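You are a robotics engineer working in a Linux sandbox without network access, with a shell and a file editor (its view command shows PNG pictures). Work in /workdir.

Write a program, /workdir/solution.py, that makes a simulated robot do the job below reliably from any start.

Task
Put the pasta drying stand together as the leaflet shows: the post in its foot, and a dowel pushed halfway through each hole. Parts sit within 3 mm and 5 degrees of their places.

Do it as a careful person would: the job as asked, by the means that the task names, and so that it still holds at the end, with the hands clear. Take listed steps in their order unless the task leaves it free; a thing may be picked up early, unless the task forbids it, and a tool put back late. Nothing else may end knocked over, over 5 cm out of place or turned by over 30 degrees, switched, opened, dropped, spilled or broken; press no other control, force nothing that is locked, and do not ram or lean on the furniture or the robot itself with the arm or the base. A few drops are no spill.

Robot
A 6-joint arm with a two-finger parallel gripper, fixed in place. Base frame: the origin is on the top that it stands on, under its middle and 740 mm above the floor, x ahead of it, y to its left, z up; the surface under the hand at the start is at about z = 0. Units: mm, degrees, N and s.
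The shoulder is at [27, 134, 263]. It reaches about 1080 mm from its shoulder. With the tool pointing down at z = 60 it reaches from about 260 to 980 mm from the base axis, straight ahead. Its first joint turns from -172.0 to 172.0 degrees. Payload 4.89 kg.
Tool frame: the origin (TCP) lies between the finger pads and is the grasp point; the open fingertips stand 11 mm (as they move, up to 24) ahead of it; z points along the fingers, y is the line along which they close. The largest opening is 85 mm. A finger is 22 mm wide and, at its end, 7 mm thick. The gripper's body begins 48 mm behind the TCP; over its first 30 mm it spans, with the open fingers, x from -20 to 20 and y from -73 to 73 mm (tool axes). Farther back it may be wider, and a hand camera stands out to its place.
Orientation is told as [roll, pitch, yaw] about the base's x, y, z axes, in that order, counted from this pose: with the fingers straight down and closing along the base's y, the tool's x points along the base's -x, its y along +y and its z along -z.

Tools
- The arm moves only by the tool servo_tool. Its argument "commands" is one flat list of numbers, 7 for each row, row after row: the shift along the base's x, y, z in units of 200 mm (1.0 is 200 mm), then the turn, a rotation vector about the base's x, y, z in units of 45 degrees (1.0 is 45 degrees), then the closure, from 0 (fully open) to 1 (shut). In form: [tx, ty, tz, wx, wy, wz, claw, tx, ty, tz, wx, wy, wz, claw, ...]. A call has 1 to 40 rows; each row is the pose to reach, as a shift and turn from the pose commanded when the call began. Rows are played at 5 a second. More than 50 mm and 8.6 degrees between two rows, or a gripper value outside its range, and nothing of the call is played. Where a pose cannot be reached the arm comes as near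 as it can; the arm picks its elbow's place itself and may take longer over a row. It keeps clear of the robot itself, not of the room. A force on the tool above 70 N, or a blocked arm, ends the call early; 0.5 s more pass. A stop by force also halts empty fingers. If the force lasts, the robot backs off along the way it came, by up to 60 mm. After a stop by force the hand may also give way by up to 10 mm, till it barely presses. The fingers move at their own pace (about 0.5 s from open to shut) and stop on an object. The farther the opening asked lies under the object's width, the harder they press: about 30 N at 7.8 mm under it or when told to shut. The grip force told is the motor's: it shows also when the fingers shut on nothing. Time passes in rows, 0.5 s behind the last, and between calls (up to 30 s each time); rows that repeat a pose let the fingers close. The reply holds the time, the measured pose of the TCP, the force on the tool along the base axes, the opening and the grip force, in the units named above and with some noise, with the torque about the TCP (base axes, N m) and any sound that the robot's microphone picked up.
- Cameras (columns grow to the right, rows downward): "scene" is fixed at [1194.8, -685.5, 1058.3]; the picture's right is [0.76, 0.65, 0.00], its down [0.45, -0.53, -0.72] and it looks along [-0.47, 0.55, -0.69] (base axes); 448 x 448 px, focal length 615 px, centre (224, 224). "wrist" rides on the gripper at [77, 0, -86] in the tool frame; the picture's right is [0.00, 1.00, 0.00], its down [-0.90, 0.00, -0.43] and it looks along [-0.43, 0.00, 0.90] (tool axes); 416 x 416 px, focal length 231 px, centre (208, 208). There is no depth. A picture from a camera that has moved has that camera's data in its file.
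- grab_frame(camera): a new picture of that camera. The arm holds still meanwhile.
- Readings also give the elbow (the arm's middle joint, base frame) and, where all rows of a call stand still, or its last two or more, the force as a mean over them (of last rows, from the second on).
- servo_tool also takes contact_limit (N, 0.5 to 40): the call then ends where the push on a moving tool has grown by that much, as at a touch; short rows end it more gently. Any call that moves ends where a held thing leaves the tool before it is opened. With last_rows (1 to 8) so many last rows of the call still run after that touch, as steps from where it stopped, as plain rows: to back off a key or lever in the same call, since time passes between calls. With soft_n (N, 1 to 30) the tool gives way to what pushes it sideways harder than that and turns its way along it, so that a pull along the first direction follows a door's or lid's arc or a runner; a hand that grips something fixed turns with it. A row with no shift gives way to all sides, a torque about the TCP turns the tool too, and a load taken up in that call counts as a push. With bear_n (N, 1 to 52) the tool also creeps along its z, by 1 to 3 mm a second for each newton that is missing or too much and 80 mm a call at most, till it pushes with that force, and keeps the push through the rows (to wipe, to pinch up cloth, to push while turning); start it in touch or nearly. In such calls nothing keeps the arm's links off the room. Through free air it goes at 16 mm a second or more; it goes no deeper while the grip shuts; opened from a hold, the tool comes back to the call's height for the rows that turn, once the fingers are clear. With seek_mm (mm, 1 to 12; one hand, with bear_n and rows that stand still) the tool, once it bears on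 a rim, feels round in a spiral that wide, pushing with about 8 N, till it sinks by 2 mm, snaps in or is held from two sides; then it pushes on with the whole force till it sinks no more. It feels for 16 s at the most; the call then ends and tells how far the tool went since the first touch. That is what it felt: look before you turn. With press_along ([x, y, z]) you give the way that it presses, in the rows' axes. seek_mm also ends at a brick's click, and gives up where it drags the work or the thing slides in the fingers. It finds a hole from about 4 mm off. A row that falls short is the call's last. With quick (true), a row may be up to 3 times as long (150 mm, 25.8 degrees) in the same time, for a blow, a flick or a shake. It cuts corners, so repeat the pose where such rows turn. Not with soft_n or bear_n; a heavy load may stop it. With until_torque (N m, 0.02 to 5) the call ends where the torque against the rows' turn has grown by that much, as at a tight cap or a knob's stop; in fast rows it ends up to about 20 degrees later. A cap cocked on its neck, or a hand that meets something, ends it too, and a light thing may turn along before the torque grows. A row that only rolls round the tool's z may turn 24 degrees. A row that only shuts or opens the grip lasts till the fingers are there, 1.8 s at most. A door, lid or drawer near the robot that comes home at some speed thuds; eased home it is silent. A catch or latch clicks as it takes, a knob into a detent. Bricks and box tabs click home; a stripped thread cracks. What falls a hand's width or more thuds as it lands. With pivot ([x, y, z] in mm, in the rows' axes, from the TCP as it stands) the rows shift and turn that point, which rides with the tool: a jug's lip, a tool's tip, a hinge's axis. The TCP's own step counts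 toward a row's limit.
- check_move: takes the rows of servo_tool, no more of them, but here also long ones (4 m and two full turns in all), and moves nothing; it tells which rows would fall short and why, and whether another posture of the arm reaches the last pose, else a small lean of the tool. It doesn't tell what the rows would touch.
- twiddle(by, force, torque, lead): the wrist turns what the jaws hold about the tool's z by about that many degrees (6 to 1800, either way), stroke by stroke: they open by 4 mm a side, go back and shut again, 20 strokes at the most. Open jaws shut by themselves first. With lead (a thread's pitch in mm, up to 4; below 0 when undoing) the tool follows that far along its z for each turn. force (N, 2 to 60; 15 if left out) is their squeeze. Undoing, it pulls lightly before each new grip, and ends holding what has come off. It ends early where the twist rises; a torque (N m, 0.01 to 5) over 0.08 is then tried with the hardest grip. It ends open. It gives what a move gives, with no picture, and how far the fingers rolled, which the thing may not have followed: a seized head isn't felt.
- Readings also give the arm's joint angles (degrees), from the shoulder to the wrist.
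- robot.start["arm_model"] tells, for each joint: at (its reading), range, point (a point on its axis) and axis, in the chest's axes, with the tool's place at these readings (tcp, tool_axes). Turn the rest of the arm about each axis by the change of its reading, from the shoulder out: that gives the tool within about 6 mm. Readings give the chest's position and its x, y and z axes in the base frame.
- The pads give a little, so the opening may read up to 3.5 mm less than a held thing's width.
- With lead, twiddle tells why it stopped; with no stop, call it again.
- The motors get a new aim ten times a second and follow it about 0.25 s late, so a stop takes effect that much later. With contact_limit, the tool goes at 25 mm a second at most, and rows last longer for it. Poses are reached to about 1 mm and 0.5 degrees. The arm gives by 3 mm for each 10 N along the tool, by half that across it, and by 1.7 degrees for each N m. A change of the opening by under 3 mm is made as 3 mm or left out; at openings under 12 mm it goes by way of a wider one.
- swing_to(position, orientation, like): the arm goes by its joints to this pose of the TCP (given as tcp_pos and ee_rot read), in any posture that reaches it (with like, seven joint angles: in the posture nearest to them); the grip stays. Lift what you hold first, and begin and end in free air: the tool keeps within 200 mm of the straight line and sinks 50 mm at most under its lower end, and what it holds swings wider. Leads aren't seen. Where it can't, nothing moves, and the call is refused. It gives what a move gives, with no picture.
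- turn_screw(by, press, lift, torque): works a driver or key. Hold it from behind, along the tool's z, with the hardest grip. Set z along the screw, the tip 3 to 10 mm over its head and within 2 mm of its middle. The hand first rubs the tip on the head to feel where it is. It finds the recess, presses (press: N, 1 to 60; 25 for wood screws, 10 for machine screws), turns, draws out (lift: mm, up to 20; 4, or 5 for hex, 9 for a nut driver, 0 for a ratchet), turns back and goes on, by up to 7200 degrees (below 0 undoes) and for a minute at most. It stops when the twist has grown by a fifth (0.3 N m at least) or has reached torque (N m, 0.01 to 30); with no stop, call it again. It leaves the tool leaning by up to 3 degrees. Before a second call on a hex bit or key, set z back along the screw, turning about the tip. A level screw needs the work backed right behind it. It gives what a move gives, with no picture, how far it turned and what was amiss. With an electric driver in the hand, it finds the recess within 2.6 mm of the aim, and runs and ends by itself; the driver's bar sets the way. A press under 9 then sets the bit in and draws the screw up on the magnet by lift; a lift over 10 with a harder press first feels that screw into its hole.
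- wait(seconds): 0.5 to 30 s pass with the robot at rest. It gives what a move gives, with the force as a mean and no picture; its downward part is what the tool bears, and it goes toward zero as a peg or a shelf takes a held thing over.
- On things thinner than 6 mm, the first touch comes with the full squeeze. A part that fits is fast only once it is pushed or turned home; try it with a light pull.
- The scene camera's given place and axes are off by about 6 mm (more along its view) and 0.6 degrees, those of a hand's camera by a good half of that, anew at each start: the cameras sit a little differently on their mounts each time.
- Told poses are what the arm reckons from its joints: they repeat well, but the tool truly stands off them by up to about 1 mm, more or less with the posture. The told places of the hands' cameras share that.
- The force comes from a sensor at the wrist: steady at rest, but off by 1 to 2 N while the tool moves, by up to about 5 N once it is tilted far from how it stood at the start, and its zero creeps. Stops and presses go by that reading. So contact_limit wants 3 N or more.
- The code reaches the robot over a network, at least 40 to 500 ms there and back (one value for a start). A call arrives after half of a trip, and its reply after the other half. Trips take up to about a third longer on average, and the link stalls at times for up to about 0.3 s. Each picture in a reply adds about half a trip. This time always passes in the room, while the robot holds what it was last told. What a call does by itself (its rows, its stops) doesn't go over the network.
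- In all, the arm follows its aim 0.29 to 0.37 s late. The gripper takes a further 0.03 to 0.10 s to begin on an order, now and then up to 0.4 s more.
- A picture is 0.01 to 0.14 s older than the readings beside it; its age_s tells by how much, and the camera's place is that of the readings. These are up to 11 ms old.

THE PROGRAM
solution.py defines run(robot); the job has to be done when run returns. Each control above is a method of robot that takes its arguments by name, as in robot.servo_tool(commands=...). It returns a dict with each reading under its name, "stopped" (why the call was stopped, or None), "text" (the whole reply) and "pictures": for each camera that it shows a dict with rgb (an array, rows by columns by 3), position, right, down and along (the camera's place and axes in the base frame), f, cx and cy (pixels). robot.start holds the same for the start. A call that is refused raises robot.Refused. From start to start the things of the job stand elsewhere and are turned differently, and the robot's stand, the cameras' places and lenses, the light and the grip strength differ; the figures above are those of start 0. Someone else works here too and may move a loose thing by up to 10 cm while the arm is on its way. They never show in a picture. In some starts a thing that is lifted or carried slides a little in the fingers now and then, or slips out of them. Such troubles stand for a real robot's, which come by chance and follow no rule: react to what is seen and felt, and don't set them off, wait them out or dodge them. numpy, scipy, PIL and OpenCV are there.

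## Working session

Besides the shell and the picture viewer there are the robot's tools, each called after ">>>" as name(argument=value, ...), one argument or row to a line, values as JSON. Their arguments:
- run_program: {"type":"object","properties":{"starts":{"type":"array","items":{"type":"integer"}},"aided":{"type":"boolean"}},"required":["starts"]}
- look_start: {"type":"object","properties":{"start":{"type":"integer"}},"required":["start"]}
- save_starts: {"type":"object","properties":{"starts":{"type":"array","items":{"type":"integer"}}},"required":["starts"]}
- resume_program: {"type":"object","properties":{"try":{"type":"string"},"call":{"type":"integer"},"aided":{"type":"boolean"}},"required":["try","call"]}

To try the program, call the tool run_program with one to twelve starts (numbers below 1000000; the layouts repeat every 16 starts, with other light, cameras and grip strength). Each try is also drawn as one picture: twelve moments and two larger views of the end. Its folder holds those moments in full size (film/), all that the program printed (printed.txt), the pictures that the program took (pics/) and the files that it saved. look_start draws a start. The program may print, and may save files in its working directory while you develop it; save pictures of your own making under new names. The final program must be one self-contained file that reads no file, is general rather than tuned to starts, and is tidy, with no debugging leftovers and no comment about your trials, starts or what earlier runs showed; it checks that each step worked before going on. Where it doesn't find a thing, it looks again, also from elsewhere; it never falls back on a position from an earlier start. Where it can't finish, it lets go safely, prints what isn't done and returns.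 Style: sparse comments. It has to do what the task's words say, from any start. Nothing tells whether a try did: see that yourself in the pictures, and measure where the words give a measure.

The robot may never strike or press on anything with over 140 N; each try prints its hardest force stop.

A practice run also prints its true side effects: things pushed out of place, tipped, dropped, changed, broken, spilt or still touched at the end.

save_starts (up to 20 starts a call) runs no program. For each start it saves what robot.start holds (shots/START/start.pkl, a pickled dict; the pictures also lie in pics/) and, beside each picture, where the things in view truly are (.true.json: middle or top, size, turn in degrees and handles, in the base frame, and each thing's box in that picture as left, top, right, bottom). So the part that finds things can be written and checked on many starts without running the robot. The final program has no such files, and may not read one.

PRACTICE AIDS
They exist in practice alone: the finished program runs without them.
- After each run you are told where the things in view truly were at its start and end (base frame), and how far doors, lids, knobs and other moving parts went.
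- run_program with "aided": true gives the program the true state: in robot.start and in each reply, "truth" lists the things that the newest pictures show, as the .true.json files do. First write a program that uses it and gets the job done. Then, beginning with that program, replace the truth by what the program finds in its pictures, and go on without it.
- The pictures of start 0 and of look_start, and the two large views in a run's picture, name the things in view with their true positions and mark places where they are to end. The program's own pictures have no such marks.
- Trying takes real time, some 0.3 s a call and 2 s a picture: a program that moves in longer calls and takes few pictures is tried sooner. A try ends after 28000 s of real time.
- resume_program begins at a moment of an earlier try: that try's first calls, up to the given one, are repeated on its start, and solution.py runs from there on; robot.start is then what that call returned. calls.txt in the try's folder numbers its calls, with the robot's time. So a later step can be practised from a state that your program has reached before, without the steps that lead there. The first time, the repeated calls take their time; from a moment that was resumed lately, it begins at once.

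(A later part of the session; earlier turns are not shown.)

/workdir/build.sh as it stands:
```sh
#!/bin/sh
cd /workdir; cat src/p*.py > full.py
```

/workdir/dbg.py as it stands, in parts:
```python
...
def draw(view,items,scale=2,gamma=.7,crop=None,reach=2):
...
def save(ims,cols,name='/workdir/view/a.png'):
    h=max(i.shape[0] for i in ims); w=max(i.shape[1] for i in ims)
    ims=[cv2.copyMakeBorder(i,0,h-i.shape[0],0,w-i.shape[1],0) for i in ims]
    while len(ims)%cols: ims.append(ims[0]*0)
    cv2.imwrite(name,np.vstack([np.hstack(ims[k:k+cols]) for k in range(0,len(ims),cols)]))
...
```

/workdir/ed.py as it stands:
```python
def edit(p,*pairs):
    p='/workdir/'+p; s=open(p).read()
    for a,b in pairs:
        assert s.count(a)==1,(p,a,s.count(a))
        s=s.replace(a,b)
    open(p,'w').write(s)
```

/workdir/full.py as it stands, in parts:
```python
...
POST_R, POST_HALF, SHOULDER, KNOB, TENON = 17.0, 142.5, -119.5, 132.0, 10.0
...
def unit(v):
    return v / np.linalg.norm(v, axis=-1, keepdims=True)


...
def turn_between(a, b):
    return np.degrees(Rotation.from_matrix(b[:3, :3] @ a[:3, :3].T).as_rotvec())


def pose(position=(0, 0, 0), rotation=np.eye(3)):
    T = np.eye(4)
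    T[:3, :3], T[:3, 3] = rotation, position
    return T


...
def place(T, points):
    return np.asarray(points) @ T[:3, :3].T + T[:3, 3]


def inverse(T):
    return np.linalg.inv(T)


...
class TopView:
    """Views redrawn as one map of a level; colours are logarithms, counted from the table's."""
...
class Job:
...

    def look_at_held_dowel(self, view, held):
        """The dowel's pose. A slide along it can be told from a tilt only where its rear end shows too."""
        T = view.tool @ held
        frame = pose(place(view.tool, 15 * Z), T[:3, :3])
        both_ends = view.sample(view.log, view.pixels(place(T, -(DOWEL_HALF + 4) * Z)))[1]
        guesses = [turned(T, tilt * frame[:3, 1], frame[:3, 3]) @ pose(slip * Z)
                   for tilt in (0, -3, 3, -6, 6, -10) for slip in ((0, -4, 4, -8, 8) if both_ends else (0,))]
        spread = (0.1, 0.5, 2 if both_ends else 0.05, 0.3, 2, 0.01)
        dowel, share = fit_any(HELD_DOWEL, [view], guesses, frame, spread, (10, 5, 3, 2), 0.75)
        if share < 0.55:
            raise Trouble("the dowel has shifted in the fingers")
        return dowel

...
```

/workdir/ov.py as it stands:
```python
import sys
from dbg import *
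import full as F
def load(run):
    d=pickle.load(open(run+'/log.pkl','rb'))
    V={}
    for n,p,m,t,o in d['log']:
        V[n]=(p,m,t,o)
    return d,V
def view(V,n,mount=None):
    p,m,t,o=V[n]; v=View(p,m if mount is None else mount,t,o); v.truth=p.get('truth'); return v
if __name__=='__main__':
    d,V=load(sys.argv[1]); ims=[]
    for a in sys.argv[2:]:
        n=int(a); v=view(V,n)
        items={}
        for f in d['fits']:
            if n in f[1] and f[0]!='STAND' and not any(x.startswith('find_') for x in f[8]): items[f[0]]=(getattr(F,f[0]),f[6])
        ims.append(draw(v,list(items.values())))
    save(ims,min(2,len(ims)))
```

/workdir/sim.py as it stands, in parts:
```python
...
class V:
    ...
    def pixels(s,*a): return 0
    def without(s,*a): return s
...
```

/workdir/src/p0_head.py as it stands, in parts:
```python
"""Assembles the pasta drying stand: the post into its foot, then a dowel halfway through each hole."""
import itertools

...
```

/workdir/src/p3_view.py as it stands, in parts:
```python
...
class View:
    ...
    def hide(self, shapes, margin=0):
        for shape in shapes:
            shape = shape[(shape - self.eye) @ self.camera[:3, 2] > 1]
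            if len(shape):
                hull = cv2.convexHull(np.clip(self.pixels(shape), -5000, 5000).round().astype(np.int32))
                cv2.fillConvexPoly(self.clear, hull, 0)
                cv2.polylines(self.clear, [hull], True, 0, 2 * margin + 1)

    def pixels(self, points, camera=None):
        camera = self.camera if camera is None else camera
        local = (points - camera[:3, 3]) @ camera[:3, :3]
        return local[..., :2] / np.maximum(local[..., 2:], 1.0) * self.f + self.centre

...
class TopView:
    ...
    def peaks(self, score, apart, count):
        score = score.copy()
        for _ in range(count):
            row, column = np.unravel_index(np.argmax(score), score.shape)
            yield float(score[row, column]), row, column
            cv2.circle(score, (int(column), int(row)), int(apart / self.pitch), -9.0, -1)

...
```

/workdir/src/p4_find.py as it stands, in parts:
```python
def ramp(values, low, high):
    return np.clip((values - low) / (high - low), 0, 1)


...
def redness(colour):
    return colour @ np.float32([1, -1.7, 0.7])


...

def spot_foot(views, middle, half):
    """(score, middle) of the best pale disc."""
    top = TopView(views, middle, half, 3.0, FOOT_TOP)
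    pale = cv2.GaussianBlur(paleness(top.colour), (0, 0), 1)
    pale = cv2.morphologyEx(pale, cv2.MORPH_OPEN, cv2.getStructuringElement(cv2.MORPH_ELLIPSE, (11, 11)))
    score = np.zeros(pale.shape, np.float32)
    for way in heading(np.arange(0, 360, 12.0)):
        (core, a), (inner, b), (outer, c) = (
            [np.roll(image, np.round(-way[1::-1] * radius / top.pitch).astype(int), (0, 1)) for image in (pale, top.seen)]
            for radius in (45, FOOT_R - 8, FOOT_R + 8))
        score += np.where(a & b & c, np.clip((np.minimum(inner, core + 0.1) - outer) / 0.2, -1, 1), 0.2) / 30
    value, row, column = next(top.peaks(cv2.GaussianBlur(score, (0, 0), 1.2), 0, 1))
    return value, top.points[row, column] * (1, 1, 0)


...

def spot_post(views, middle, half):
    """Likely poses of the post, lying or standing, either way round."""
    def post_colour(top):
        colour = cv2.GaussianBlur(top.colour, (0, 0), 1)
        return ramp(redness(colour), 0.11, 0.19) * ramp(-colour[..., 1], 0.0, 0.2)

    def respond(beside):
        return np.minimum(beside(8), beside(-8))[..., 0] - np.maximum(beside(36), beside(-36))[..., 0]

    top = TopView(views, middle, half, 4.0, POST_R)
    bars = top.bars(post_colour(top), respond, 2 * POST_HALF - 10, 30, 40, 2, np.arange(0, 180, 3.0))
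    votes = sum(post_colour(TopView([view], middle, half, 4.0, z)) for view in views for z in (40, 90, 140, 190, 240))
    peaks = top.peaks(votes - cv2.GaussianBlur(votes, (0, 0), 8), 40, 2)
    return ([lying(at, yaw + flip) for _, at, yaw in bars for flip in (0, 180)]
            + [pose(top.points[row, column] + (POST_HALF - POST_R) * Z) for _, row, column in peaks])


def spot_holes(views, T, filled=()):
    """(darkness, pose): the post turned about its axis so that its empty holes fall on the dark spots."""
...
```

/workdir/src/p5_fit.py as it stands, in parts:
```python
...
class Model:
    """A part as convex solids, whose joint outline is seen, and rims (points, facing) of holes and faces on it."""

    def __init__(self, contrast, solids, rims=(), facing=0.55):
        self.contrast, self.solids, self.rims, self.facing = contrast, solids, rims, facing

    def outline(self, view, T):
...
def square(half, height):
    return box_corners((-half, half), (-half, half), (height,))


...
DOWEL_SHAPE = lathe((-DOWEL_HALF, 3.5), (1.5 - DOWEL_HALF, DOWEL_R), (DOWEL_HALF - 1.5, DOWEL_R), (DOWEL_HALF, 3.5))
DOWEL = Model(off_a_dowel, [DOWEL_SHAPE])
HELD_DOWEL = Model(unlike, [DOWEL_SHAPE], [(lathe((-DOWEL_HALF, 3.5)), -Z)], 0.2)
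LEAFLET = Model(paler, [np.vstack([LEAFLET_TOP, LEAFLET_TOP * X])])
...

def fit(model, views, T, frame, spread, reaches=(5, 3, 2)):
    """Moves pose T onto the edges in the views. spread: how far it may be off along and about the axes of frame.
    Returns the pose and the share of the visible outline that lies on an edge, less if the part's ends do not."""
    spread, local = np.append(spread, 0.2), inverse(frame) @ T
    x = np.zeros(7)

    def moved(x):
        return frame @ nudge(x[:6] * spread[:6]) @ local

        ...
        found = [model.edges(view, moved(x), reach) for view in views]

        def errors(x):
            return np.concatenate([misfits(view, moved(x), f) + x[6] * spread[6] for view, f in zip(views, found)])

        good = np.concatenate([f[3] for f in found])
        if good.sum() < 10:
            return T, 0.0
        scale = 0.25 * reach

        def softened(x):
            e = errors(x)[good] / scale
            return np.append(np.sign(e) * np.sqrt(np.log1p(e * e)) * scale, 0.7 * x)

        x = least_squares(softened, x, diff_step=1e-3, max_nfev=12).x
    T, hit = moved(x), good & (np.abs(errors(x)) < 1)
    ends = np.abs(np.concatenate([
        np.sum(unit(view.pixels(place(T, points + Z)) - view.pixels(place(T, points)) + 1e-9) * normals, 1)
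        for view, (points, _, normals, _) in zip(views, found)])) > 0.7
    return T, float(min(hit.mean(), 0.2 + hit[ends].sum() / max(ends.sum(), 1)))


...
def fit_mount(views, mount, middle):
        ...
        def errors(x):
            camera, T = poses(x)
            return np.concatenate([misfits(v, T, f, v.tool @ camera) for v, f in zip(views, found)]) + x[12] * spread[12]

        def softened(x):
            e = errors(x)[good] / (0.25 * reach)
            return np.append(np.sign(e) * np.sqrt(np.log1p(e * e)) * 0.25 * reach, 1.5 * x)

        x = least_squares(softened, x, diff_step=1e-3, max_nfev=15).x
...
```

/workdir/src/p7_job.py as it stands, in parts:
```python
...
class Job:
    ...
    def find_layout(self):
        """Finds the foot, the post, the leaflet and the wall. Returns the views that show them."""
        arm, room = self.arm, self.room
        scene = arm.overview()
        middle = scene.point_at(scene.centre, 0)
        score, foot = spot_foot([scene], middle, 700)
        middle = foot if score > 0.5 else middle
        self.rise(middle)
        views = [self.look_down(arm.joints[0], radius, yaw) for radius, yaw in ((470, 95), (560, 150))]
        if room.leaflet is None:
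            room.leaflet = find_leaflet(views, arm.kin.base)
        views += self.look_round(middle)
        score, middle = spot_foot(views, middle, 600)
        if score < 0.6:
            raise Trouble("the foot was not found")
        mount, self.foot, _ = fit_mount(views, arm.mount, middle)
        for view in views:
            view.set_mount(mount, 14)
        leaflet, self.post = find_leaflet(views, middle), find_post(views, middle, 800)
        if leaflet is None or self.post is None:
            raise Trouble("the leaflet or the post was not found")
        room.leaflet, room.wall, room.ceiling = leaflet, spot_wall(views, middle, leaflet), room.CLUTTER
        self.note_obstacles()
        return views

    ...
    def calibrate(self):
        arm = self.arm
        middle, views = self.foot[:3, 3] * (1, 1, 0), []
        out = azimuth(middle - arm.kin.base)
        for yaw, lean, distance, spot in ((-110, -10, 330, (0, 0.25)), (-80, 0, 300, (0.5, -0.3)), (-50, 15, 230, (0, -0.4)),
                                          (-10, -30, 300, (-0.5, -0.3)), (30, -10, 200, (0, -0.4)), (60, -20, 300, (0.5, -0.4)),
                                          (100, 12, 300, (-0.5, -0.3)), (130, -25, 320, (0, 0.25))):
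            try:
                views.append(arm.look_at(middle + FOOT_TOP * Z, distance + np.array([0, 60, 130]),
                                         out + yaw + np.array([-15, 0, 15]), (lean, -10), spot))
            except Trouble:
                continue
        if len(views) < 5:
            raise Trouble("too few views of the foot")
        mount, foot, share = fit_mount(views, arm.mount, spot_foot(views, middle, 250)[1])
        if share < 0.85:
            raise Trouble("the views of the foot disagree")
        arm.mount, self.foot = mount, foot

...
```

```bash
cd /workdir && cat > pm.py <<'EOF'
import sys,re,glob,numpy as np
np.set_printoptions(precision=2,suppress=True)
for run in sorted(sum([glob.glob('/workdir/runs/%s*'%a) for a in sys.argv[1:]],[])):
    L=open(run+'/out.txt').read().split('\n'); print(run[14:])
    i=0;k=None
    while i<len(L):
        m=re.search(r'> (aim|shift_dowel) \[(\d)',L[i])
        if m: k=m.group(1)[0]+m.group(2)
        if 'fit HELD' in L[i]: hd=L[i][L[i].find('tilt'):]
        m=re.search(r'= \[.*\] \(\(.*\), (\d+)\)',L[i])
        if m: tip={130:178,90:145,35:105}[int(m.group(1))]
        if '> push' in L[i]:
            P=[];F=[];T=[];i+=1
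            while L[i].strip().startswith('#'):
                g=re.findall(r'\[([^\]]*)\]',L[i])
                if 'STOP' not in L[i]: P.append(np.array(g[0].split(),float));F.append(np.array(g[1].split(),float));T.append(eval(g[2]))
                i+=1
            P,F,T=np.array(P),np.array(F),np.array(T)
            if len(P)>5 and k[0]=='a':
                d=(P[-1]-P[0])*(1,1,0); d/=np.linalg.norm(d)+1e-9; s=(P-P[0])@d; R=np.column_stack([d,np.cross((0,0,1),d),(0,0,1)])
                f=(F-F[:2].mean(0))@R; t=(T-T[:2].mean(0))@R; r=np.column_stack([tip+24-s,0*s,0*s-20])/1000
                M=t-np.cross(r,f); n=np.argmax(np.diff(s)<0)+1; ok=np.arange(len(s)); ok=(ok<n)&(s>28)
                if ok.sum()>1: print(' ',k,tip,ok.sum(),'F',f[ok].mean(0),'M',M[ok].mean(0),hd)
        i+=1
EOF
python pm.py 028 029
```

```text
028_start80
  a0 178 10 F [-0.09  0.11 -0.34] M [-0.02  0.01 -0.03] tilt 91.6 true 21
  a1 178 9 F [ 0.02 -0.21  0.16] M [0.01 0.   0.04] tilt 91.7 true 43
  a2 105 4 F [-0.43 -0.06  0.17] M [-0.01 -0.03  0.01] tilt 91.4 true 8
  a3 145 8 F [-0.03 -0.2  -0.16] M [ 0.04 -0.02  0.03] tilt 92.1 true 2
  a4 178 11 F [-0.25 -0.12 -0.2 ] M [0.   0.01 0.01] tilt 91.8 true 27
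  a5 178 11 F [-0.14  0.01  0.35] M [-0.02 -0.01  0.01] tilt 91.6 true 2
028_start87
  a0 145 8 F [-0.57  0.05 -0.08] M [-0.01  0.05 -0.01] tilt 90.5 true 8
  a1 105 2 F [-0.7   0.09 -0.4 ] M [-0.04 -0.08 -0.  ] tilt 91.6 true 11
  a2 105 4 F [-0.1   0.   -0.67] M [ 0.01 -0.04  0.  ] tilt 89.1 true 9
028_start90
  a0 178 10 F [-0.09 -0.3  -0.3 ] M [ 0.05 -0.02  0.05] tilt 91.5 true 8
  a1 178 11 F [-0.21 -0.1   0.02] M [0.02 0.05 0.03] tilt 92.3 true 9
  a2 178 11 F [-0.12 -0.13 -0.05] M [ 0.   -0.03  0.01] tilt 91.9 true 8
  a3 178 11 F [-0.81 -0.05  0.01] M [-0.   -0.06  0.02] tilt 91.8 true 9
  a4 178 11 F [-0.25  0.1  -0.03] M [-0.02 -0.02 -0.01] tilt 94.1 true 8
  a5 178 11 F [-0.19 -0.08 -0.02] M [0.05 0.1  0.04] tilt 92.4 true 20
028_start98
  a0 105 4 F [-0.18 -0.37 -0.33] M [ 0.07 -0.05  0.03] tilt 91.1 true 32
  a1 178 10 F [-0.92  0.31  0.28] M [-0.01  0.02 -0.  ] tilt 91.8 true 8
  a2 105 4 F [-0.28  0.09  0.38] M [-0.05 -0.02 -0.03] tilt 91.9 true 8
  a3 105 2 F [-1.73  0.2   0.65] M [-0.03 -0.07 -0.01] tilt 91.9 true 11
029_start103
  a0 145 2 F [-1.25  0.02 -0.05] M [0.   0.01 0.01] tilt 91.8 true 9
029_start106
  a0 178 10 F [-0.01  0.   -0.32] M [ 0.01 -0.    0.03] tilt 91.4 true 8
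  a1 178 11 F [-0.32  0.14 -0.56] M [-0.01  0.04  0.01] tilt 94.0 true 10
  a2 178 11 F [-0.24 -0.01  0.18] M [ 0.03 -0.    0.02] tilt 91.5 true 8
  a3 178 5 F [-0.97  0.34 -0.29] M [-0.05  0.07 -0.08] tilt 94.1 true 9
  a4 178 11 F [-0.44  0.05 -0.03] M [-0.01 -0.07  0.01] tilt 91.8 true 9
  a5 178 11 F [-0.08  0.09 -0.39] M [-0.01  0.01 -0.02] tilt 94.0 true 21
029_start110
  a0 145 8 F [-0.12  0.   -0.14] M [-0.02  0.01 -0.01] tilt 91.6 true 9
  a1 145 8 F [-0.14 -0.07 -0.2 ] M [0.   0.01 0.02] tilt 92.2 true 2
  a2 145 8 F [ 0.08  0.06 -0.2 ] M [-0.03 -0.02 -0.01] tilt 91.6 true 25
  a3 178 11 F [ 0.06  0.09 -0.48] M [-0.02 -0.03 -0.02] tilt 92.4 true 9
  a4 178 11 F [-0.28  0.02 -0.1 ] M [ 0.04 -0.03  0.01] tilt 92.1 true 17
  a5 178 11 F [-0.15 -0.15 -0.05] M [0.02 0.   0.03] tilt 91.9 true 16
029_start114
  a0 105 4 F [ 0.21 -0.03 -0.15] M [ 0.04 -0.03  0.01] tilt 89.6 true 9
  a1 178 11 F [-1.04  0.29 -0.12] M [-0.01 -0.07 -0.02] tilt 92.0 true 15
  a2 145 8 F [ 0.11  0.16 -0.12] M [-0.02  0.01 -0.02] tilt 92.0 true 29
```

```bash
cd /workdir && cat t_aim.py; sed -n 1,40p dbg.py; grep -n 'fit HELD.*tilt 94' runs/029_start106/out.txt runs/028_start90/out.txt | cut -c1-220
```

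```text
from ov import *
import glob
np.set_printoptions(precision=1,suppress=True,linewidth=220,formatter={'float':lambda x:'%5.1f'%x})
for run in sorted(glob.glob('runs/028*')+['runs/025_start78']):
    d,V=load(run); prev=None; seen=set()
    for f in d['fits']:
        if f[0]!='HELD_DOWEL': continue
        if 'aim' not in f[8]: prev='pick'; continue
        if prev!='pick': continue
        prev='aim'; n=f[1][0]; v=view(V,n); T=f[2]; fr=f[3]
        tr=min([x for x in v.truth if x['name']=='dowel'],key=lambda x:np.linalg.norm(x['centre']-T[:3,3]))
        tip=(place(T,130*Z)-fr[:3,3])@T[:3,2]
        out='%s %3d tip %3.0f true'%(run[-2:],n,tip)+str(((tr['centre']-T[:3,3])@T[:3,:3])[::2])
        for sp in ((0.1,.5,4,.3,.05,.01),(0.1,.5,2,.3,1.5,.01)):
            R,s=fit_any(HELD_DOWEL,[v],[T@pose(z*Z) for z in (0,-4,4,-8,8)],fr,sp,(10,5,3,2))
            out+=' | %.2f'%s+str(np.r_[((R-T)[:3,3]@T[:3,:3])[::2],(turn_between(T,R)@T[:3,:3])[1],(place(R,130*Z)-place(T,130*Z))@T[:3,0]])
        print(out)
from full import *
import pickle
np.set_printoptions(precision=2,suppress=True,linewidth=220)
def draw(view,items,scale=2,gamma=.7,crop=None,reach=2):
    im=cv2.resize((255*(view.rgb[...,::-1]/255)**gamma).astype(np.uint8),None,fx=scale,fy=scale,interpolation=cv2.INTER_CUBIC)
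    cs,_=cv2.findContours(cv2.resize(view.clear,None,fx=scale,fy=scale,interpolation=cv2.INTER_NEAREST),cv2.RETR_LIST,cv2.CHAIN_APPROX_SIMPLE); cv2.drawContours(im,cs,-1,(255,255,0),1)
    for m,T in items:
        P,uv,n,g=m.edges(view,T,reach); q=view.pixels(place(T,P))
        for a,b,ok in zip(q,uv,g):
            a=tuple(np.round((a+.5)*scale-.5).astype(int)); b=tuple(np.round((b+.5)*scale-.5).astype(int))
            cv2.line(im,a,b,(0,0,255) if ok else (0,0,0),1); cv2.circle(im,a,1,(0,255,0) if ok else (255,0,0),-1)
    if crop: im=im[int(crop[1]*scale):int(crop[3]*scale),int(crop[0]*scale):int(crop[2]*scale)]
    return im
def save(ims,cols,name='/workdir/view/a.png'):
    h=max(i.shape[0] for i in ims); w=max(i.shape[1] for i in ims)
    ims=[cv2.copyMakeBorder(i,0,h-i.shape[0],0,w-i.shape[1],0) for i in ims]
    while len(ims)%cols: ims.append(ims[0]*0)
    cv2.imwrite(name,np.vstack([np.hstack(ims[k:k+cols]) for k in range(0,len(ims),cols)]))
def logview(l,mount): return View(l[2],mount,tool_pose(l[1]),l[1]['grip_width'])
def show(T): return np.r_[T[:3,3],azimuth(T[:3,0]),azimuth(T[:3,2]),np.degrees(np.arccos(T[2,2]))]
runs/029_start106/out.txt:161:        fit HELD_DOWEL [134] share 0.84 moved [-0.  -0.3  1.5] [-0.   1.9  0. ] ERR [ 0.7  0.9 -0.1] yaw -138.6/37.5 true 37.0 tilt 94.0 true 10
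runs/029_start106/out.txt:304:        fit HELD_DOWEL [228] share 0.81 moved [-0.1 -0.1 -0.6] [-0.  2.  0.] ERR [ 0.2  1.  -0.8] yaw -85.8/98.1 true -82.0 tilt 94.1 true 9
runs/029_start106/out.txt:443:        fit HELD_DOWEL [325] share 0.83 moved [-0.1 -0.3  1.6] [-0.1  1.9  0. ] ERR [-1.2  0.9 -1.1] yaw 49.6/157.5 true -23.0 tilt 94.0 true 21
runs/028_start90/out.txt:356:      fit HELD_DOWEL [270] share 0.27 moved [ 0.5 -0.1  4.1] [ 0.5 -5.  -0. ] ERR [-3.5  5.5 -3.2] yaw -56.7/126.7 true -53.0 tilt 94.8 true 8
runs/028_start90/out.txt:357:      fit HELD_DOWEL [270] share 0.42 moved [-0.  -0.1  2.7] [ 0.5 -5.4 -0. ] ERR [-0.4  1.3 -1.9] yaw -57.1/126.7 true -53.0 tilt 94.4 true 8
runs/028_start90/out.txt:360:      fit HELD_DOWEL [270] share 0.25 moved [-0.1 -0.4  5.1] [ 0.2 -5.7 -0. ] ERR [-8.9 12.8 -2.6] yaw -57.1/126.9 true -53.0 tilt 94.1 true 8
```

```bash
cd /workdir && cat > /tmp/e.py <<'EOF'
from ed import edit
edit('src/p5_fit.py',
('''    def __init__(self, contrast, solids, rims=(), facing=0.55):
        self.contrast, self.solids, self.rims, self.facing = contrast, solids, rims, facing
''','''    def __init__(self, contrast, solids, rims=(), facing=0.55, ends_count=True):
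        self.contrast, self.solids, self.rims, self.facing, self.ends_count = contrast, solids, rims, facing, ends_count
'''),
('''HELD_DOWEL =''','''DOWEL_SIDES = Model(off_a_dowel, [DOWEL_SHAPE], ends_count=False)
HELD_DOWEL ='''),
('''def fit(model, views''','''def at_ends(view, T, found):
    """Which of the outline's points lie across the part's z axis."""
    points, _, normals, _ = found
    along = unit(view.pixels(place(T, points + Z)) - view.pixels(place(T, points)) + 1e-9)
    return np.abs(np.sum(along * normals, 1)) > 0.7


def fit(model, views'''),
('''        scale = 0.25 * reach

        def softened(x):
            e = errors(x)[good] / scale
            return np.append(np.sign(e) * np.sqrt(np.log1p(e * e)) * scale, 0.7 * x)
''','''        ends = np.concatenate([at_ends(view, moved(x), f) for view, f in zip(views, found)]) & model.ends_count
        weight = np.where(ends, np.clip(0.2 * len(ends) / max(ends.sum(), 1), 1, 8), 1)[good]

        def softened(x):
            return np.append(soften(errors(x)[good], reach) * np.sqrt(weight), 0.7 * x)
'''),
('''    T, hit = moved(x), good & (np.abs(errors(x)) < 1)
    ends = np.abs(np.concatenate([
        np.sum(unit(view.pixels(place(T, points + Z)) - view.pixels(place(T, points)) + 1e-9) * normals, 1)
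        for view, (points, _, normals, _) in zip(views, found)])) > 0.7
    return T, float(min(hit.mean(), 0.2 + hit[ends].sum() / max(ends.sum(), 1)))
''','''    hit = good & (np.abs(errors(x)) < 1)
    return moved(x), float(min(hit.mean(), 0.2 + hit[ends].sum() / max(ends.sum(), 1) if model.ends_count else 1))
'''),
('''def at_ends(''','''def soften(errors, reach):
    """Errors in pixels, with the large ones shrunk."""
    scale = 0.25 * reach
    return np.sign(errors) * np.sqrt(np.log1p((errors / scale) ** 2)) * scale


def at_ends('''),
('''            e = errors(x)[good] / (0.25 * reach)
            return np.append(np.sign(e) * np.sqrt(np.log1p(e * e)) * 0.25 * reach, 1.5 * x)
''','''            return np.append(soften(errors(x)[good], reach), 1.5 * x)
'''))
EOF
PYTHONPATH=. python /tmp/e.py && ./build.sh && cat > t_aim2.py <<'EOF'
from ov import *
import glob
np.set_printoptions(precision=1,suppress=True,linewidth=220,formatter={'float':lambda x:'%5.1f'%x})
ims=[]; E=[]
for run in sorted(sum([glob.glob('runs/%s*'%a) for a in sys.argv[1:]],[])):
    d,V=load(run); prev=None
    for f in d['fits']:
        if f[0] not in('HELD_DOWEL','DOWEL_SIDES'): continue
        if 'aim' not in f[8] and 'look_at_held_dowel' not in f[8]: prev='pick'; continue
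        if prev!='pick': continue
        prev='aim'; n=f[1][0]; v=view(V,n); T=f[2]; fr=f[3]
        tr=min([x for x in v.truth if x['name']=='dowel'],key=lambda x:np.linalg.norm(x['centre']-T[:3,3]))
        tip=(place(T,130*Z)-fr[:3,3])@T[:3,2]
        out='%s %3d tip %3.0f true'%(run[-3:],n,tip)+str(((tr['centre']-T[:3,3])@T[:3,:3])[::2])
        sh=[]; f0=F.fit
        def ff(*a): r=f0(*a); sh.append(r[1]); return r
        F.fit=ff
        try: R=Job.look_at_held_dowel(None,v,inverse(v.tool)@T)
        except Trouble: R=T; out+=' FAIL'
        F.fit=f0
        e=((R[:3,3]-tr['centre'])@T[:3,:3])[::2]; E.append(e)
        out+=' est'+str(np.r_[((R-T)[:3,3]@T[:3,:3])[::2],(turn_between(T,R)@T[:3,:3])[1]])+' err'+str(e)+' %.2f %d'%(max(sh),len(sh))
        if max(sh)<.88 or abs(e[0])>1 or abs(e[1])>3:
            print(out); u=v.pixels(place(R,130*Z)); im=draw(v,[(HELD_DOWEL,R)],scale=6,crop=(u[0]-18,u[1]-22,u[0]+18,u[1]+22)); cv2.putText(im,'%s %d'%(run[-3:],n),(2,14),0,.5,(0,255,255),1); ims.append(im)
print(len(E),np.sqrt(np.mean(np.square(E),0)),np.mean(E,0))
save(ims,7)
EOF
python t_aim2.py 028 029
```

```text
t80 103 tip 178 true[ -0.3  -2.2] est[ -0.3  -1.9  -0.3] err[  0.1   0.3] 0.85 1
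t80 154 tip 105 true[  0.4   0.1] est[  0.2   0.0  -0.6] err[ -0.2  -0.1] 0.81 1
t87 136 tip 145 true[  0.4   0.3] est[ -0.1  -0.0  -0.5] err[ -0.6  -0.3] 0.88 1
t87 180 tip 105 true[  2.3   0.4] est[  0.9   0.0  -2.0] err[ -1.4  -0.4] 0.75 1
t87 223 tip 105 true[  1.1  -0.5] est[  0.0  -0.0  -0.1] err[ -1.1   0.5] 0.84 1
t87 287 tip 105 true[  2.9   0.6] est[  1.0   0.0  -2.2] err[ -1.9  -0.6] 0.88 1
t90 202 tip 178 true[ -0.7  -2.0] est[ -0.2  -1.9  -0.3] err[  0.5   0.1] 0.79 2
t90 270 tip 178 true[  0.1  -2.6] est[  0.0  -2.4   0.0] err[ -0.1   0.2] 0.67 30
t98 185 tip 105 true[  0.3  -0.4] est[ -0.1  -0.0   0.2] err[ -0.4   0.4] 0.88 1
t98 246 tip 105 true[  0.3  -0.2] est[  0.1  -0.0  -0.2] err[ -0.2   0.2] 0.86 1
103 168 tip 105 true[ -0.5   0.2] est[  0.2  -0.0  -0.4] err[  0.7  -0.2] 0.82 1
106 134 tip 178 true[  1.5   0.3] est[  1.6   1.4   1.9] err[  0.1   1.1] 0.84 1
106 228 tip 178 true[  0.9   2.3] est[  1.7   3.3   2.0] err[  0.8   1.0] 0.81 3
106 325 tip 178 true[  0.4   0.0] est[  1.5   1.6   1.9] err[  1.1   1.5] 0.83 1
110 145 tip 145 true[  0.3   0.2] est[  0.0  -0.0   0.0] err[ -0.2  -0.2] 0.84 1
110 193 tip 145 true[  0.2  -0.7] est[ -0.0   0.0  -0.3] err[ -0.2   0.7] 0.85 1
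114 131 tip 178 true[  1.1   0.3] est[  2.3   0.1   2.8] err[  1.3  -0.2] 0.92 1
114 201 tip 105 true[ -0.6  -0.2] est[  0.4   0.0  -1.0] err[  1.0   0.2] 0.84 1
114 217 tip 105 true[ -1.1  -0.7] est[  0.1   0.0  -0.3] err[  1.2   0.7] 0.86 1
114 299 tip 105 true[ -1.5  -1.3] est[  0.4   0.0  -1.0] err[  1.9   1.3] 0.90 1
41 [  0.7   0.6] [ -0.1   0.3]
```

View /workdir/view/a.png

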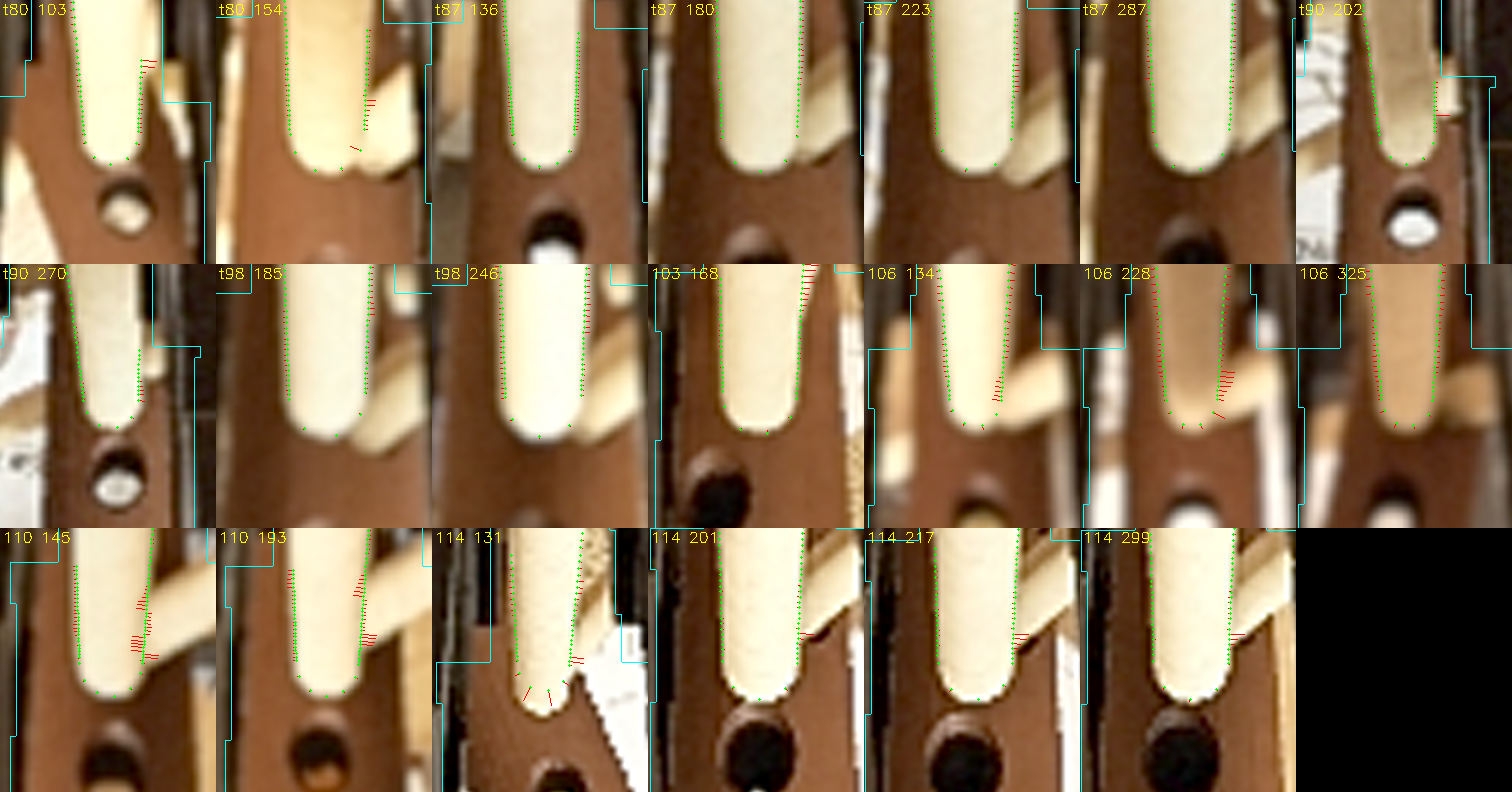

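```bash
cd /workdir && cat > /tmp/e.py <<'EOF'
from ed import edit
edit('src/p5_fit.py',
('''    """Which of the outline's points lie across the part's z axis."""''','''    """For each point of an outline: 1 or -1 if it lies across the part's z axis, at that end, or else 0."""'''),
('''    return np.abs(np.sum(along * normals, 1)) > 0.7
''','''    return (np.abs(np.sum(along * normals, 1)) > 0.7) * np.sign(points[:, 2])
'''),
('''        ends = np.concatenate([at_ends(view, moved(x), f) for view, f in zip(views, found)]) & model.ends_count
        weight = np.where(ends, np.clip(0.2 * len(ends) / max(ends.sum(), 1), 1, 8), 1)[good]
''','''        ends = np.concatenate([at_ends(view, moved(x), f) for view, f in zip(views, found)]) * model.ends_count
        _, group, counts = np.unique(ends, return_inverse=True, return_counts=True)
        weight = np.clip(0.1 * len(ends) / counts, 1, 12)[group][good]
'''),
('''    hit = good & (np.abs(errors(x)) < 1)
    return''','''    hit, ends = good & (np.abs(errors(x)) < 1), ends != 0
    return'''))
EOF
PYTHONPATH=. python /tmp/e.py && ./build.sh && python t_aim2.py 028 029
```

```text
t80 103 tip 178 true[ -0.3  -2.2] est[ -0.3  -1.9  -0.3] err[  0.1   0.3] 0.86 1
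t80 154 tip 105 true[  0.4   0.1] est[  0.2   0.0  -0.6] err[ -0.2  -0.1] 0.81 1
t87 136 tip 145 true[  0.4   0.3] est[ -0.1  -0.0  -0.5] err[ -0.6  -0.3] 0.88 1
t87 180 tip 105 true[  2.3   0.4] est[  0.9   0.0  -2.0] err[ -1.4  -0.4] 0.75 1
t87 223 tip 105 true[  1.1  -0.5] est[  0.0  -0.0  -0.1] err[ -1.1   0.5] 0.83 1
t87 287 tip 105 true[  2.9   0.6] est[  1.0   0.0  -2.2] err[ -1.9  -0.6] 0.88 1
t90 166 tip 178 true[  0.7  -3.2] est[ -0.0  -2.4  -0.0] err[ -0.7   0.8] 0.87 1
t90 202 tip 178 true[ -0.7  -2.0] est[ -0.2  -1.9  -0.3] err[  0.5   0.1] 0.80 2
t90 270 tip 178 true[  0.1  -2.6] est[ -0.0  -2.4  -0.0] err[ -0.1   0.3] 0.63 30
t98 185 tip 105 true[  0.3  -0.4] est[ -0.1  -0.0   0.2] err[ -0.4   0.4] 0.88 1
t98 246 tip 105 true[  0.3  -0.2] est[  0.1  -0.0  -0.2] err[ -0.2   0.2] 0.87 1
103 168 tip 105 true[ -0.5   0.2] est[  0.2  -0.0  -0.4] err[  0.7  -0.2] 0.81 1
106 134 tip 178 true[  1.5   0.3] est[  1.5   1.5   1.8] err[ -0.0   1.2] 0.85 1
106 228 tip 178 true[  0.9   2.3] est[  1.7   3.4   1.9] err[  0.7   1.1] 0.81 3
106 325 tip 178 true[  0.4   0.0] est[  1.5   1.6   1.8] err[  1.0   1.6] 0.83 1
110 145 tip 145 true[  0.3   0.2] est[  0.0  -0.0   0.0] err[ -0.2  -0.2] 0.83 1
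110 193 tip 145 true[  0.2  -0.7] est[ -0.0   0.0  -0.3] err[ -0.2   0.7] 0.85 1
114 201 tip 105 true[ -0.6  -0.2] est[  0.4   0.0  -1.0] err[  1.0   0.2] 0.84 1
114 217 tip 105 true[ -1.1  -0.7] est[  0.1   0.0  -0.3] err[  1.2   0.7] 0.87 1
114 299 tip 105 true[ -1.5  -1.3] est[  0.4   0.0  -1.0] err[  1.9   1.3] 0.90 1
41 [  0.7   0.7] [ -0.1   0.3]
```

```bash
cd /workdir && cat > /tmp/e.py <<'EOF'
from ed import edit
edit('src/p3_view.py',
('''    def pixels(self, points''','''    def without(self, shapes, margin):
        view = copy.copy(self)
        view.clear = self.clear.copy()
        view.hide(shapes, margin)
        return view

    def pixels(self, points'''))
edit('src/p0_head.py',('import itertools','import copy\nimport itertools'))
edit('src/p4_find.py',
('''def spot_foot(views, middle, half):
    """(score, middle) of the best pale disc."""''','''def spot_foot(views, middle, half):
    """(score, middle) of the likeliest pale discs."""'''),
('''    value, row, column = next(top.peaks(cv2.GaussianBlur(score, (0, 0), 1.2), 0, 1))
    return value, top.points[row, column] * (1, 1, 0)
''','''    return [(value, top.points[row, column] * (1, 1, 0))
            for value, row, column in top.peaks(cv2.GaussianBlur(score, (0, 0), 1.2), 25, 5)]
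'''))
edit('src/p7_job.py',
('score, foot = spot_foot([scene], middle, 700)','score, foot = spot_foot([scene], middle, 700)[0]'),
('score, middle = spot_foot(views, middle, 600)','score, middle = spot_foot(views, middle, 600)[0]'),
('spot_foot(views, middle, 250)[1]','spot_foot(views, middle, 250)[0][1]'))
EOF
PYTHONPATH=. python /tmp/e.py && ./build.sh && cat > t_ft.py <<'EOF'
from ov import *
import glob
np.set_printoptions(precision=1,suppress=True,linewidth=220)
for run in sorted(sum([glob.glob('runs/%s*'%a) for a in sys.argv[1:]],[])):
    d,V=load(run); done=set(); out=[]
    for f in d['fits']:
        if f[0]!='DISC' or 'locate_foot' not in f[8] or f[1][0] in done: continue
        n=f[1][0]; done.add(n); v=view(V,n)
        tr=[x for x in v.truth if x['name']=='round foot'][0]; c=np.array(tr['centre'],float)*(1,1,0)
        nd=sum(x['name']=='dowel' and x['centre'][2]>100 for x in v.truth)
        pk=spot_foot([v],c+(40,30,0),200); r=[i for i,(s,p) in enumerate(pk) if np.linalg.norm(p-c)<10]
        out.append('%d:%d r%s %.2f/%.2f'%(n,nd,r[0] if r else '-',pk[r[0]][0] if r else 0,max(s for i,(s,p) in enumerate(pk) if i not in r)))
    print(run[5:],'  '.join(out))
EOF
python t_ft.py 028 029
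```

```text
028_start80 53:0 r0 0.90/0.43  55:0 r0 0.90/0.43  89:1 r0 0.64/0.50  126:2 r0 0.92/0.43  139:2 r0 0.60/0.48  168:3 r0 0.90/0.41  171:3 r0 0.92/0.45  189:3 r0 0.93/0.43  202:3 r0 0.56/0.46  234:4 r0 0.86/0.41  237:4 r0 0.86/0.42  240:4 r0 0.85/0.38  243:4 r0 0.92/0.44  246:4 r0 0.69/0.47  262:4 r0 0.54/0.47  296:5 r0 0.80/0.48  329:6 r2 0.44/0.47  332:6 r0 0.45/0.45  334:6 r1 0.46/0.46  337:6 r0 0.47/0.46  349:6 r0 0.79/0.39  352:6 r0 0.78/0.39  364:6 r0 0.86/0.47  367:6 r0 0.83/0.48  370:6 r0 0.82/0.48  372:6 r0 0.87/0.42  375:6 r0 0.83/0.42  387:6 r0 0.74/0.39  390:6 r0 0.49/0.38  392:6 r0 0.53/0.40
028_start87 122:0 r0 0.72/0.39  124:0 r0 0.74/0.38  154:1 r0 0.87/0.36  168:1 r0 0.80/0.33  197:2 r0 0.65/0.49  202:2 r0 0.69/0.49  207:2 r0 0.69/0.49  257:2 r0 0.50/0.39  274:2 r0 0.83/0.34  301:3 r0 0.53/0.34  304:3 r0 0.52/0.34  307:3 r0 0.65/0.34
028_start90 84:0 r0 0.86/0.49  86:0 r0 0.86/0.49  120:1 r0 0.62/0.41  154:2 r0 0.69/0.43  187:3 r0 0.83/0.40  225:4 r0 0.84/0.39  240:4 r1 0.48/0.49  255:4 r0 0.82/0.40  291:5 r0 0.63/0.41  325:6 r0 0.50/0.43  328:6 r0 0.48/0.43  330:6 r0 0.48/0.43  333:6 r0 0.48/0.43  336:6 r4 0.31/0.42  338:6 r0 0.49/0.42  341:6 r0 0.51/0.43  344:6 r- 0.00/0.42  346:6 r- 0.00/0.41  349:6 r- 0.00/0.51  362:6 r0 0.76/0.40
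028_start98 52:0 r0 0.68/0.50  54:0 r0 0.68/0.50  80:1 r0 0.77/0.37  83:1 r0 0.82/0.34  86:1 r0 0.81/0.34  89:1 r0 0.55/0.36  107:1 r0 0.76/0.38  143:2 r0 0.81/0.30  161:2 r0 0.79/0.30  173:2 r0 0.82/0.31  199:3 r0 0.48/0.35  202:3 r- 0.00/0.44  220:3 r0 0.61/0.32  232:3 r1 0.38/0.41  276:4 r- 0.00/0.38  279:4 r0 0.41/0.39  282:4 r- 0.00/0.49
029_start103 72:0 r0 0.69/0.35  74:0 r0 0.82/0.31  112:1 r0 0.76/0.31  120:1 r0 0.60/0.36  130:1 r0 0.65/0.40  139:1 r0 0.68/0.39  148:1 r0 0.48/0.41
029_start106 85:0 r0 0.80/0.58  87:0 r0 0.87/0.43  121:1 r0 0.61/0.49  155:2 r0 0.81/0.45  167:2 r0 0.82/0.45  200:3 r0 0.69/0.45  213:3 r4 0.34/0.45  258:4 r0 0.56/0.35  261:4 r0 0.72/0.34  264:4 r2 0.31/0.41  277:4 r2 0.36/0.41  311:5 r0 0.43/0.39  346:6 r- 0.00/0.55  349:6 r0 0.42/0.42  352:6 r4 0.32/0.43  354:6 r0 0.51/0.39  357:6 r0 0.52/0.40  369:6 r- 0.00/0.36  372:6 r- 0.00/0.33  386:6 r0 0.57/0.40  389:6 r0 0.73/0.40  391:6 r0 0.34/0.34
029_start110 83:0 r0 0.83/0.43  85:0 r0 0.64/0.43  116:1 r0 0.61/0.48  130:1 r0 0.69/0.42  163:2 r0 0.68/0.41  178:2 r0 0.75/0.38  211:3 r0 0.62/0.41  226:3 r0 0.84/0.41  259:4 r0 0.60/0.42  293:5 r- 0.00/0.45  305:5 r0 0.72/0.40  339:6 r- 0.00/0.42  351:6 r0 0.50/0.44  354:6 r0 0.49/0.43  357:6 r0 0.48/0.44  360:6 r0 0.49/0.43  363:6 r0 0.47/0.43  366:6 r- 0.00/0.43  368:6 r0 0.77/0.39  371:6 r0 0.76/0.40  383:6 r0 0.53/0.41  386:6 r0 0.76/0.37  398:6 r0 0.76/0.39  411:6 r2 0.39/0.46  414:6 r- 0.00/0.43  426:6 r- 0.00/0.41  429:6 r- 0.00/0.43  442:6 r0 0.57/0.42  445:6 r0 0.77/0.39  447:6 r- 0.00/0.43
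029_start114 52:0 r0 0.65/0.49  55:0 r0 0.80/0.39  91:1 r0 0.74/0.42  109:1 r0 0.48/0.47  168:2 r0 0.66/0.37  180:2 r3 0.35/0.41  271:3 r0 0.72/0.42  287:3 r0 0.67/0.45
```

```bash
cd /workdir && cat > /tmp/e.py <<'EOF'
from ed import edit
edit('src/p4_find.py',
('''def spot_post(views, middle, half):
    """Likely poses of the post, lying or standing, either way round."""
    def post_colour(top):
        colour = cv2.GaussianBlur(top.colour, (0, 0), 1)
        return ramp(redness(colour), 0.11, 0.19) * ramp(-colour[..., 1], 0.0, 0.2)

''','''def post_colour(top):
    colour = cv2.GaussianBlur(top.colour, (0, 0), 1)
    return ramp(redness(colour), 0.11, 0.19) * ramp(-colour[..., 1], 0.0, 0.2)


def spot_upright(views, middle, half):
    """Likely places on the table over which the post stands."""
    tops = [TopView([view], middle, half, 4.0, z) for view in views for z in (40, 90, 140, 190, 235, 275)]
    votes = cv2.GaussianBlur(sum(map(post_colour, tops)), (0, 0), 1.5)
    peaks = tops[0].peaks(votes - cv2.GaussianBlur(votes, (0, 0), 8), 20, 3)
    return [tops[0].points[row, column] * (1, 1, 0) for _, row, column in peaks]


def spot_post(views, middle, half):
    """Likely poses of the post, lying or standing, either way round."""
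'''),
('''    votes = sum(post_colour(TopView([view], middle, half, 4.0, z)) for view in views for z in (40, 90, 140, 190, 240))
    peaks = top.peaks(votes - cv2.GaussianBlur(votes, (0, 0), 8), 40, 2)
''',''),
('''[pose(top.points[row, column] + (POST_HALF - POST_R) * Z) for _, row, column in peaks])''','''[pose(at + (POST_HALF - POST_R) * Z) for at in spot_upright(views, middle, half)])'''))
EOF
PYTHONPATH=. python /tmp/e.py && ./build.sh && cat > t_ft2.py <<'EOF'
from ov import *
import glob
np.set_printoptions(precision=1,suppress=True,linewidth=220)
for run in sorted(sum([glob.glob('runs/%s*'%a) for a in sys.argv[1:]],[])):
    d,V=load(run); done=set(); out=[]
    for f in d['fits']:
        if f[0]!='DISC' or 'locate_foot' not in f[8] or f[1][0] in done: continue
        n=f[1][0]; done.add(n); v=view(V,n)
        tr=[x for x in v.truth if x['name']=='round foot'][0]; c=np.array(tr['centre'],float)*(1,1,0)
        pk=spot_upright([v],c+(40,30,0),200); e=[np.linalg.norm(p-c) for p in pk]
        out.append('%d'%e[0]+('(%d)'%min(e) if np.argmin(e) else ''))
    print(run[5:],' '.join(out))
EOF
python t_ft2.py 028 029
```

```text
028_start80 2 2 8 4 18(4) 18(7) 2 2 7 22(2) 26(6) 26(6) 7 2 24(2) 37(14) 18 18 57(2) 57(2) 23(2) 23(2) 38(15) 38(15) 38(15) 26(6) 26(6) 18(4) 12(10) 12(10)
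028_start87 2 2 10(10) 6 2 2 2 4 12(10) 24(4) 24(4) 20(2)
028_start90 2 2 8 10 19(2) 10 26(7) 10 14 61(21) 24 24(6) 24 17(4) 24(6) 57(6) 12 16(4) 22(2) 41(15)
028_start98 2 2 4 4 4 2 4 8 12(8) 12(8) 25(2) 2 24(2) 10(10) 34(10) 38(18) 7
029_start103 2 2 4 2 2 2 2
029_start106 4 2 2 2 2 4 24(4) 13(8) 24(2) 18(4) 21(2) 23(2) 21(2) 27(6) 34(14) 60(8) 60(8) 20(6) 16(7) 27(6) 38(18) 60(8)
029_start110 2 4 2 4 2 2 24(4) 2 24(4) 17(4) 21(4) 28(8) 20(2) 20(2) 20(2) 24(4) 24(4) 53(7) 27(6) 27 21(4) 27 27 31(10) 24(4) 24(4) 28(4) 21(4) 178(31) 51(7)
029_start114 2 2 4 2 2 2 4 29(4)
```

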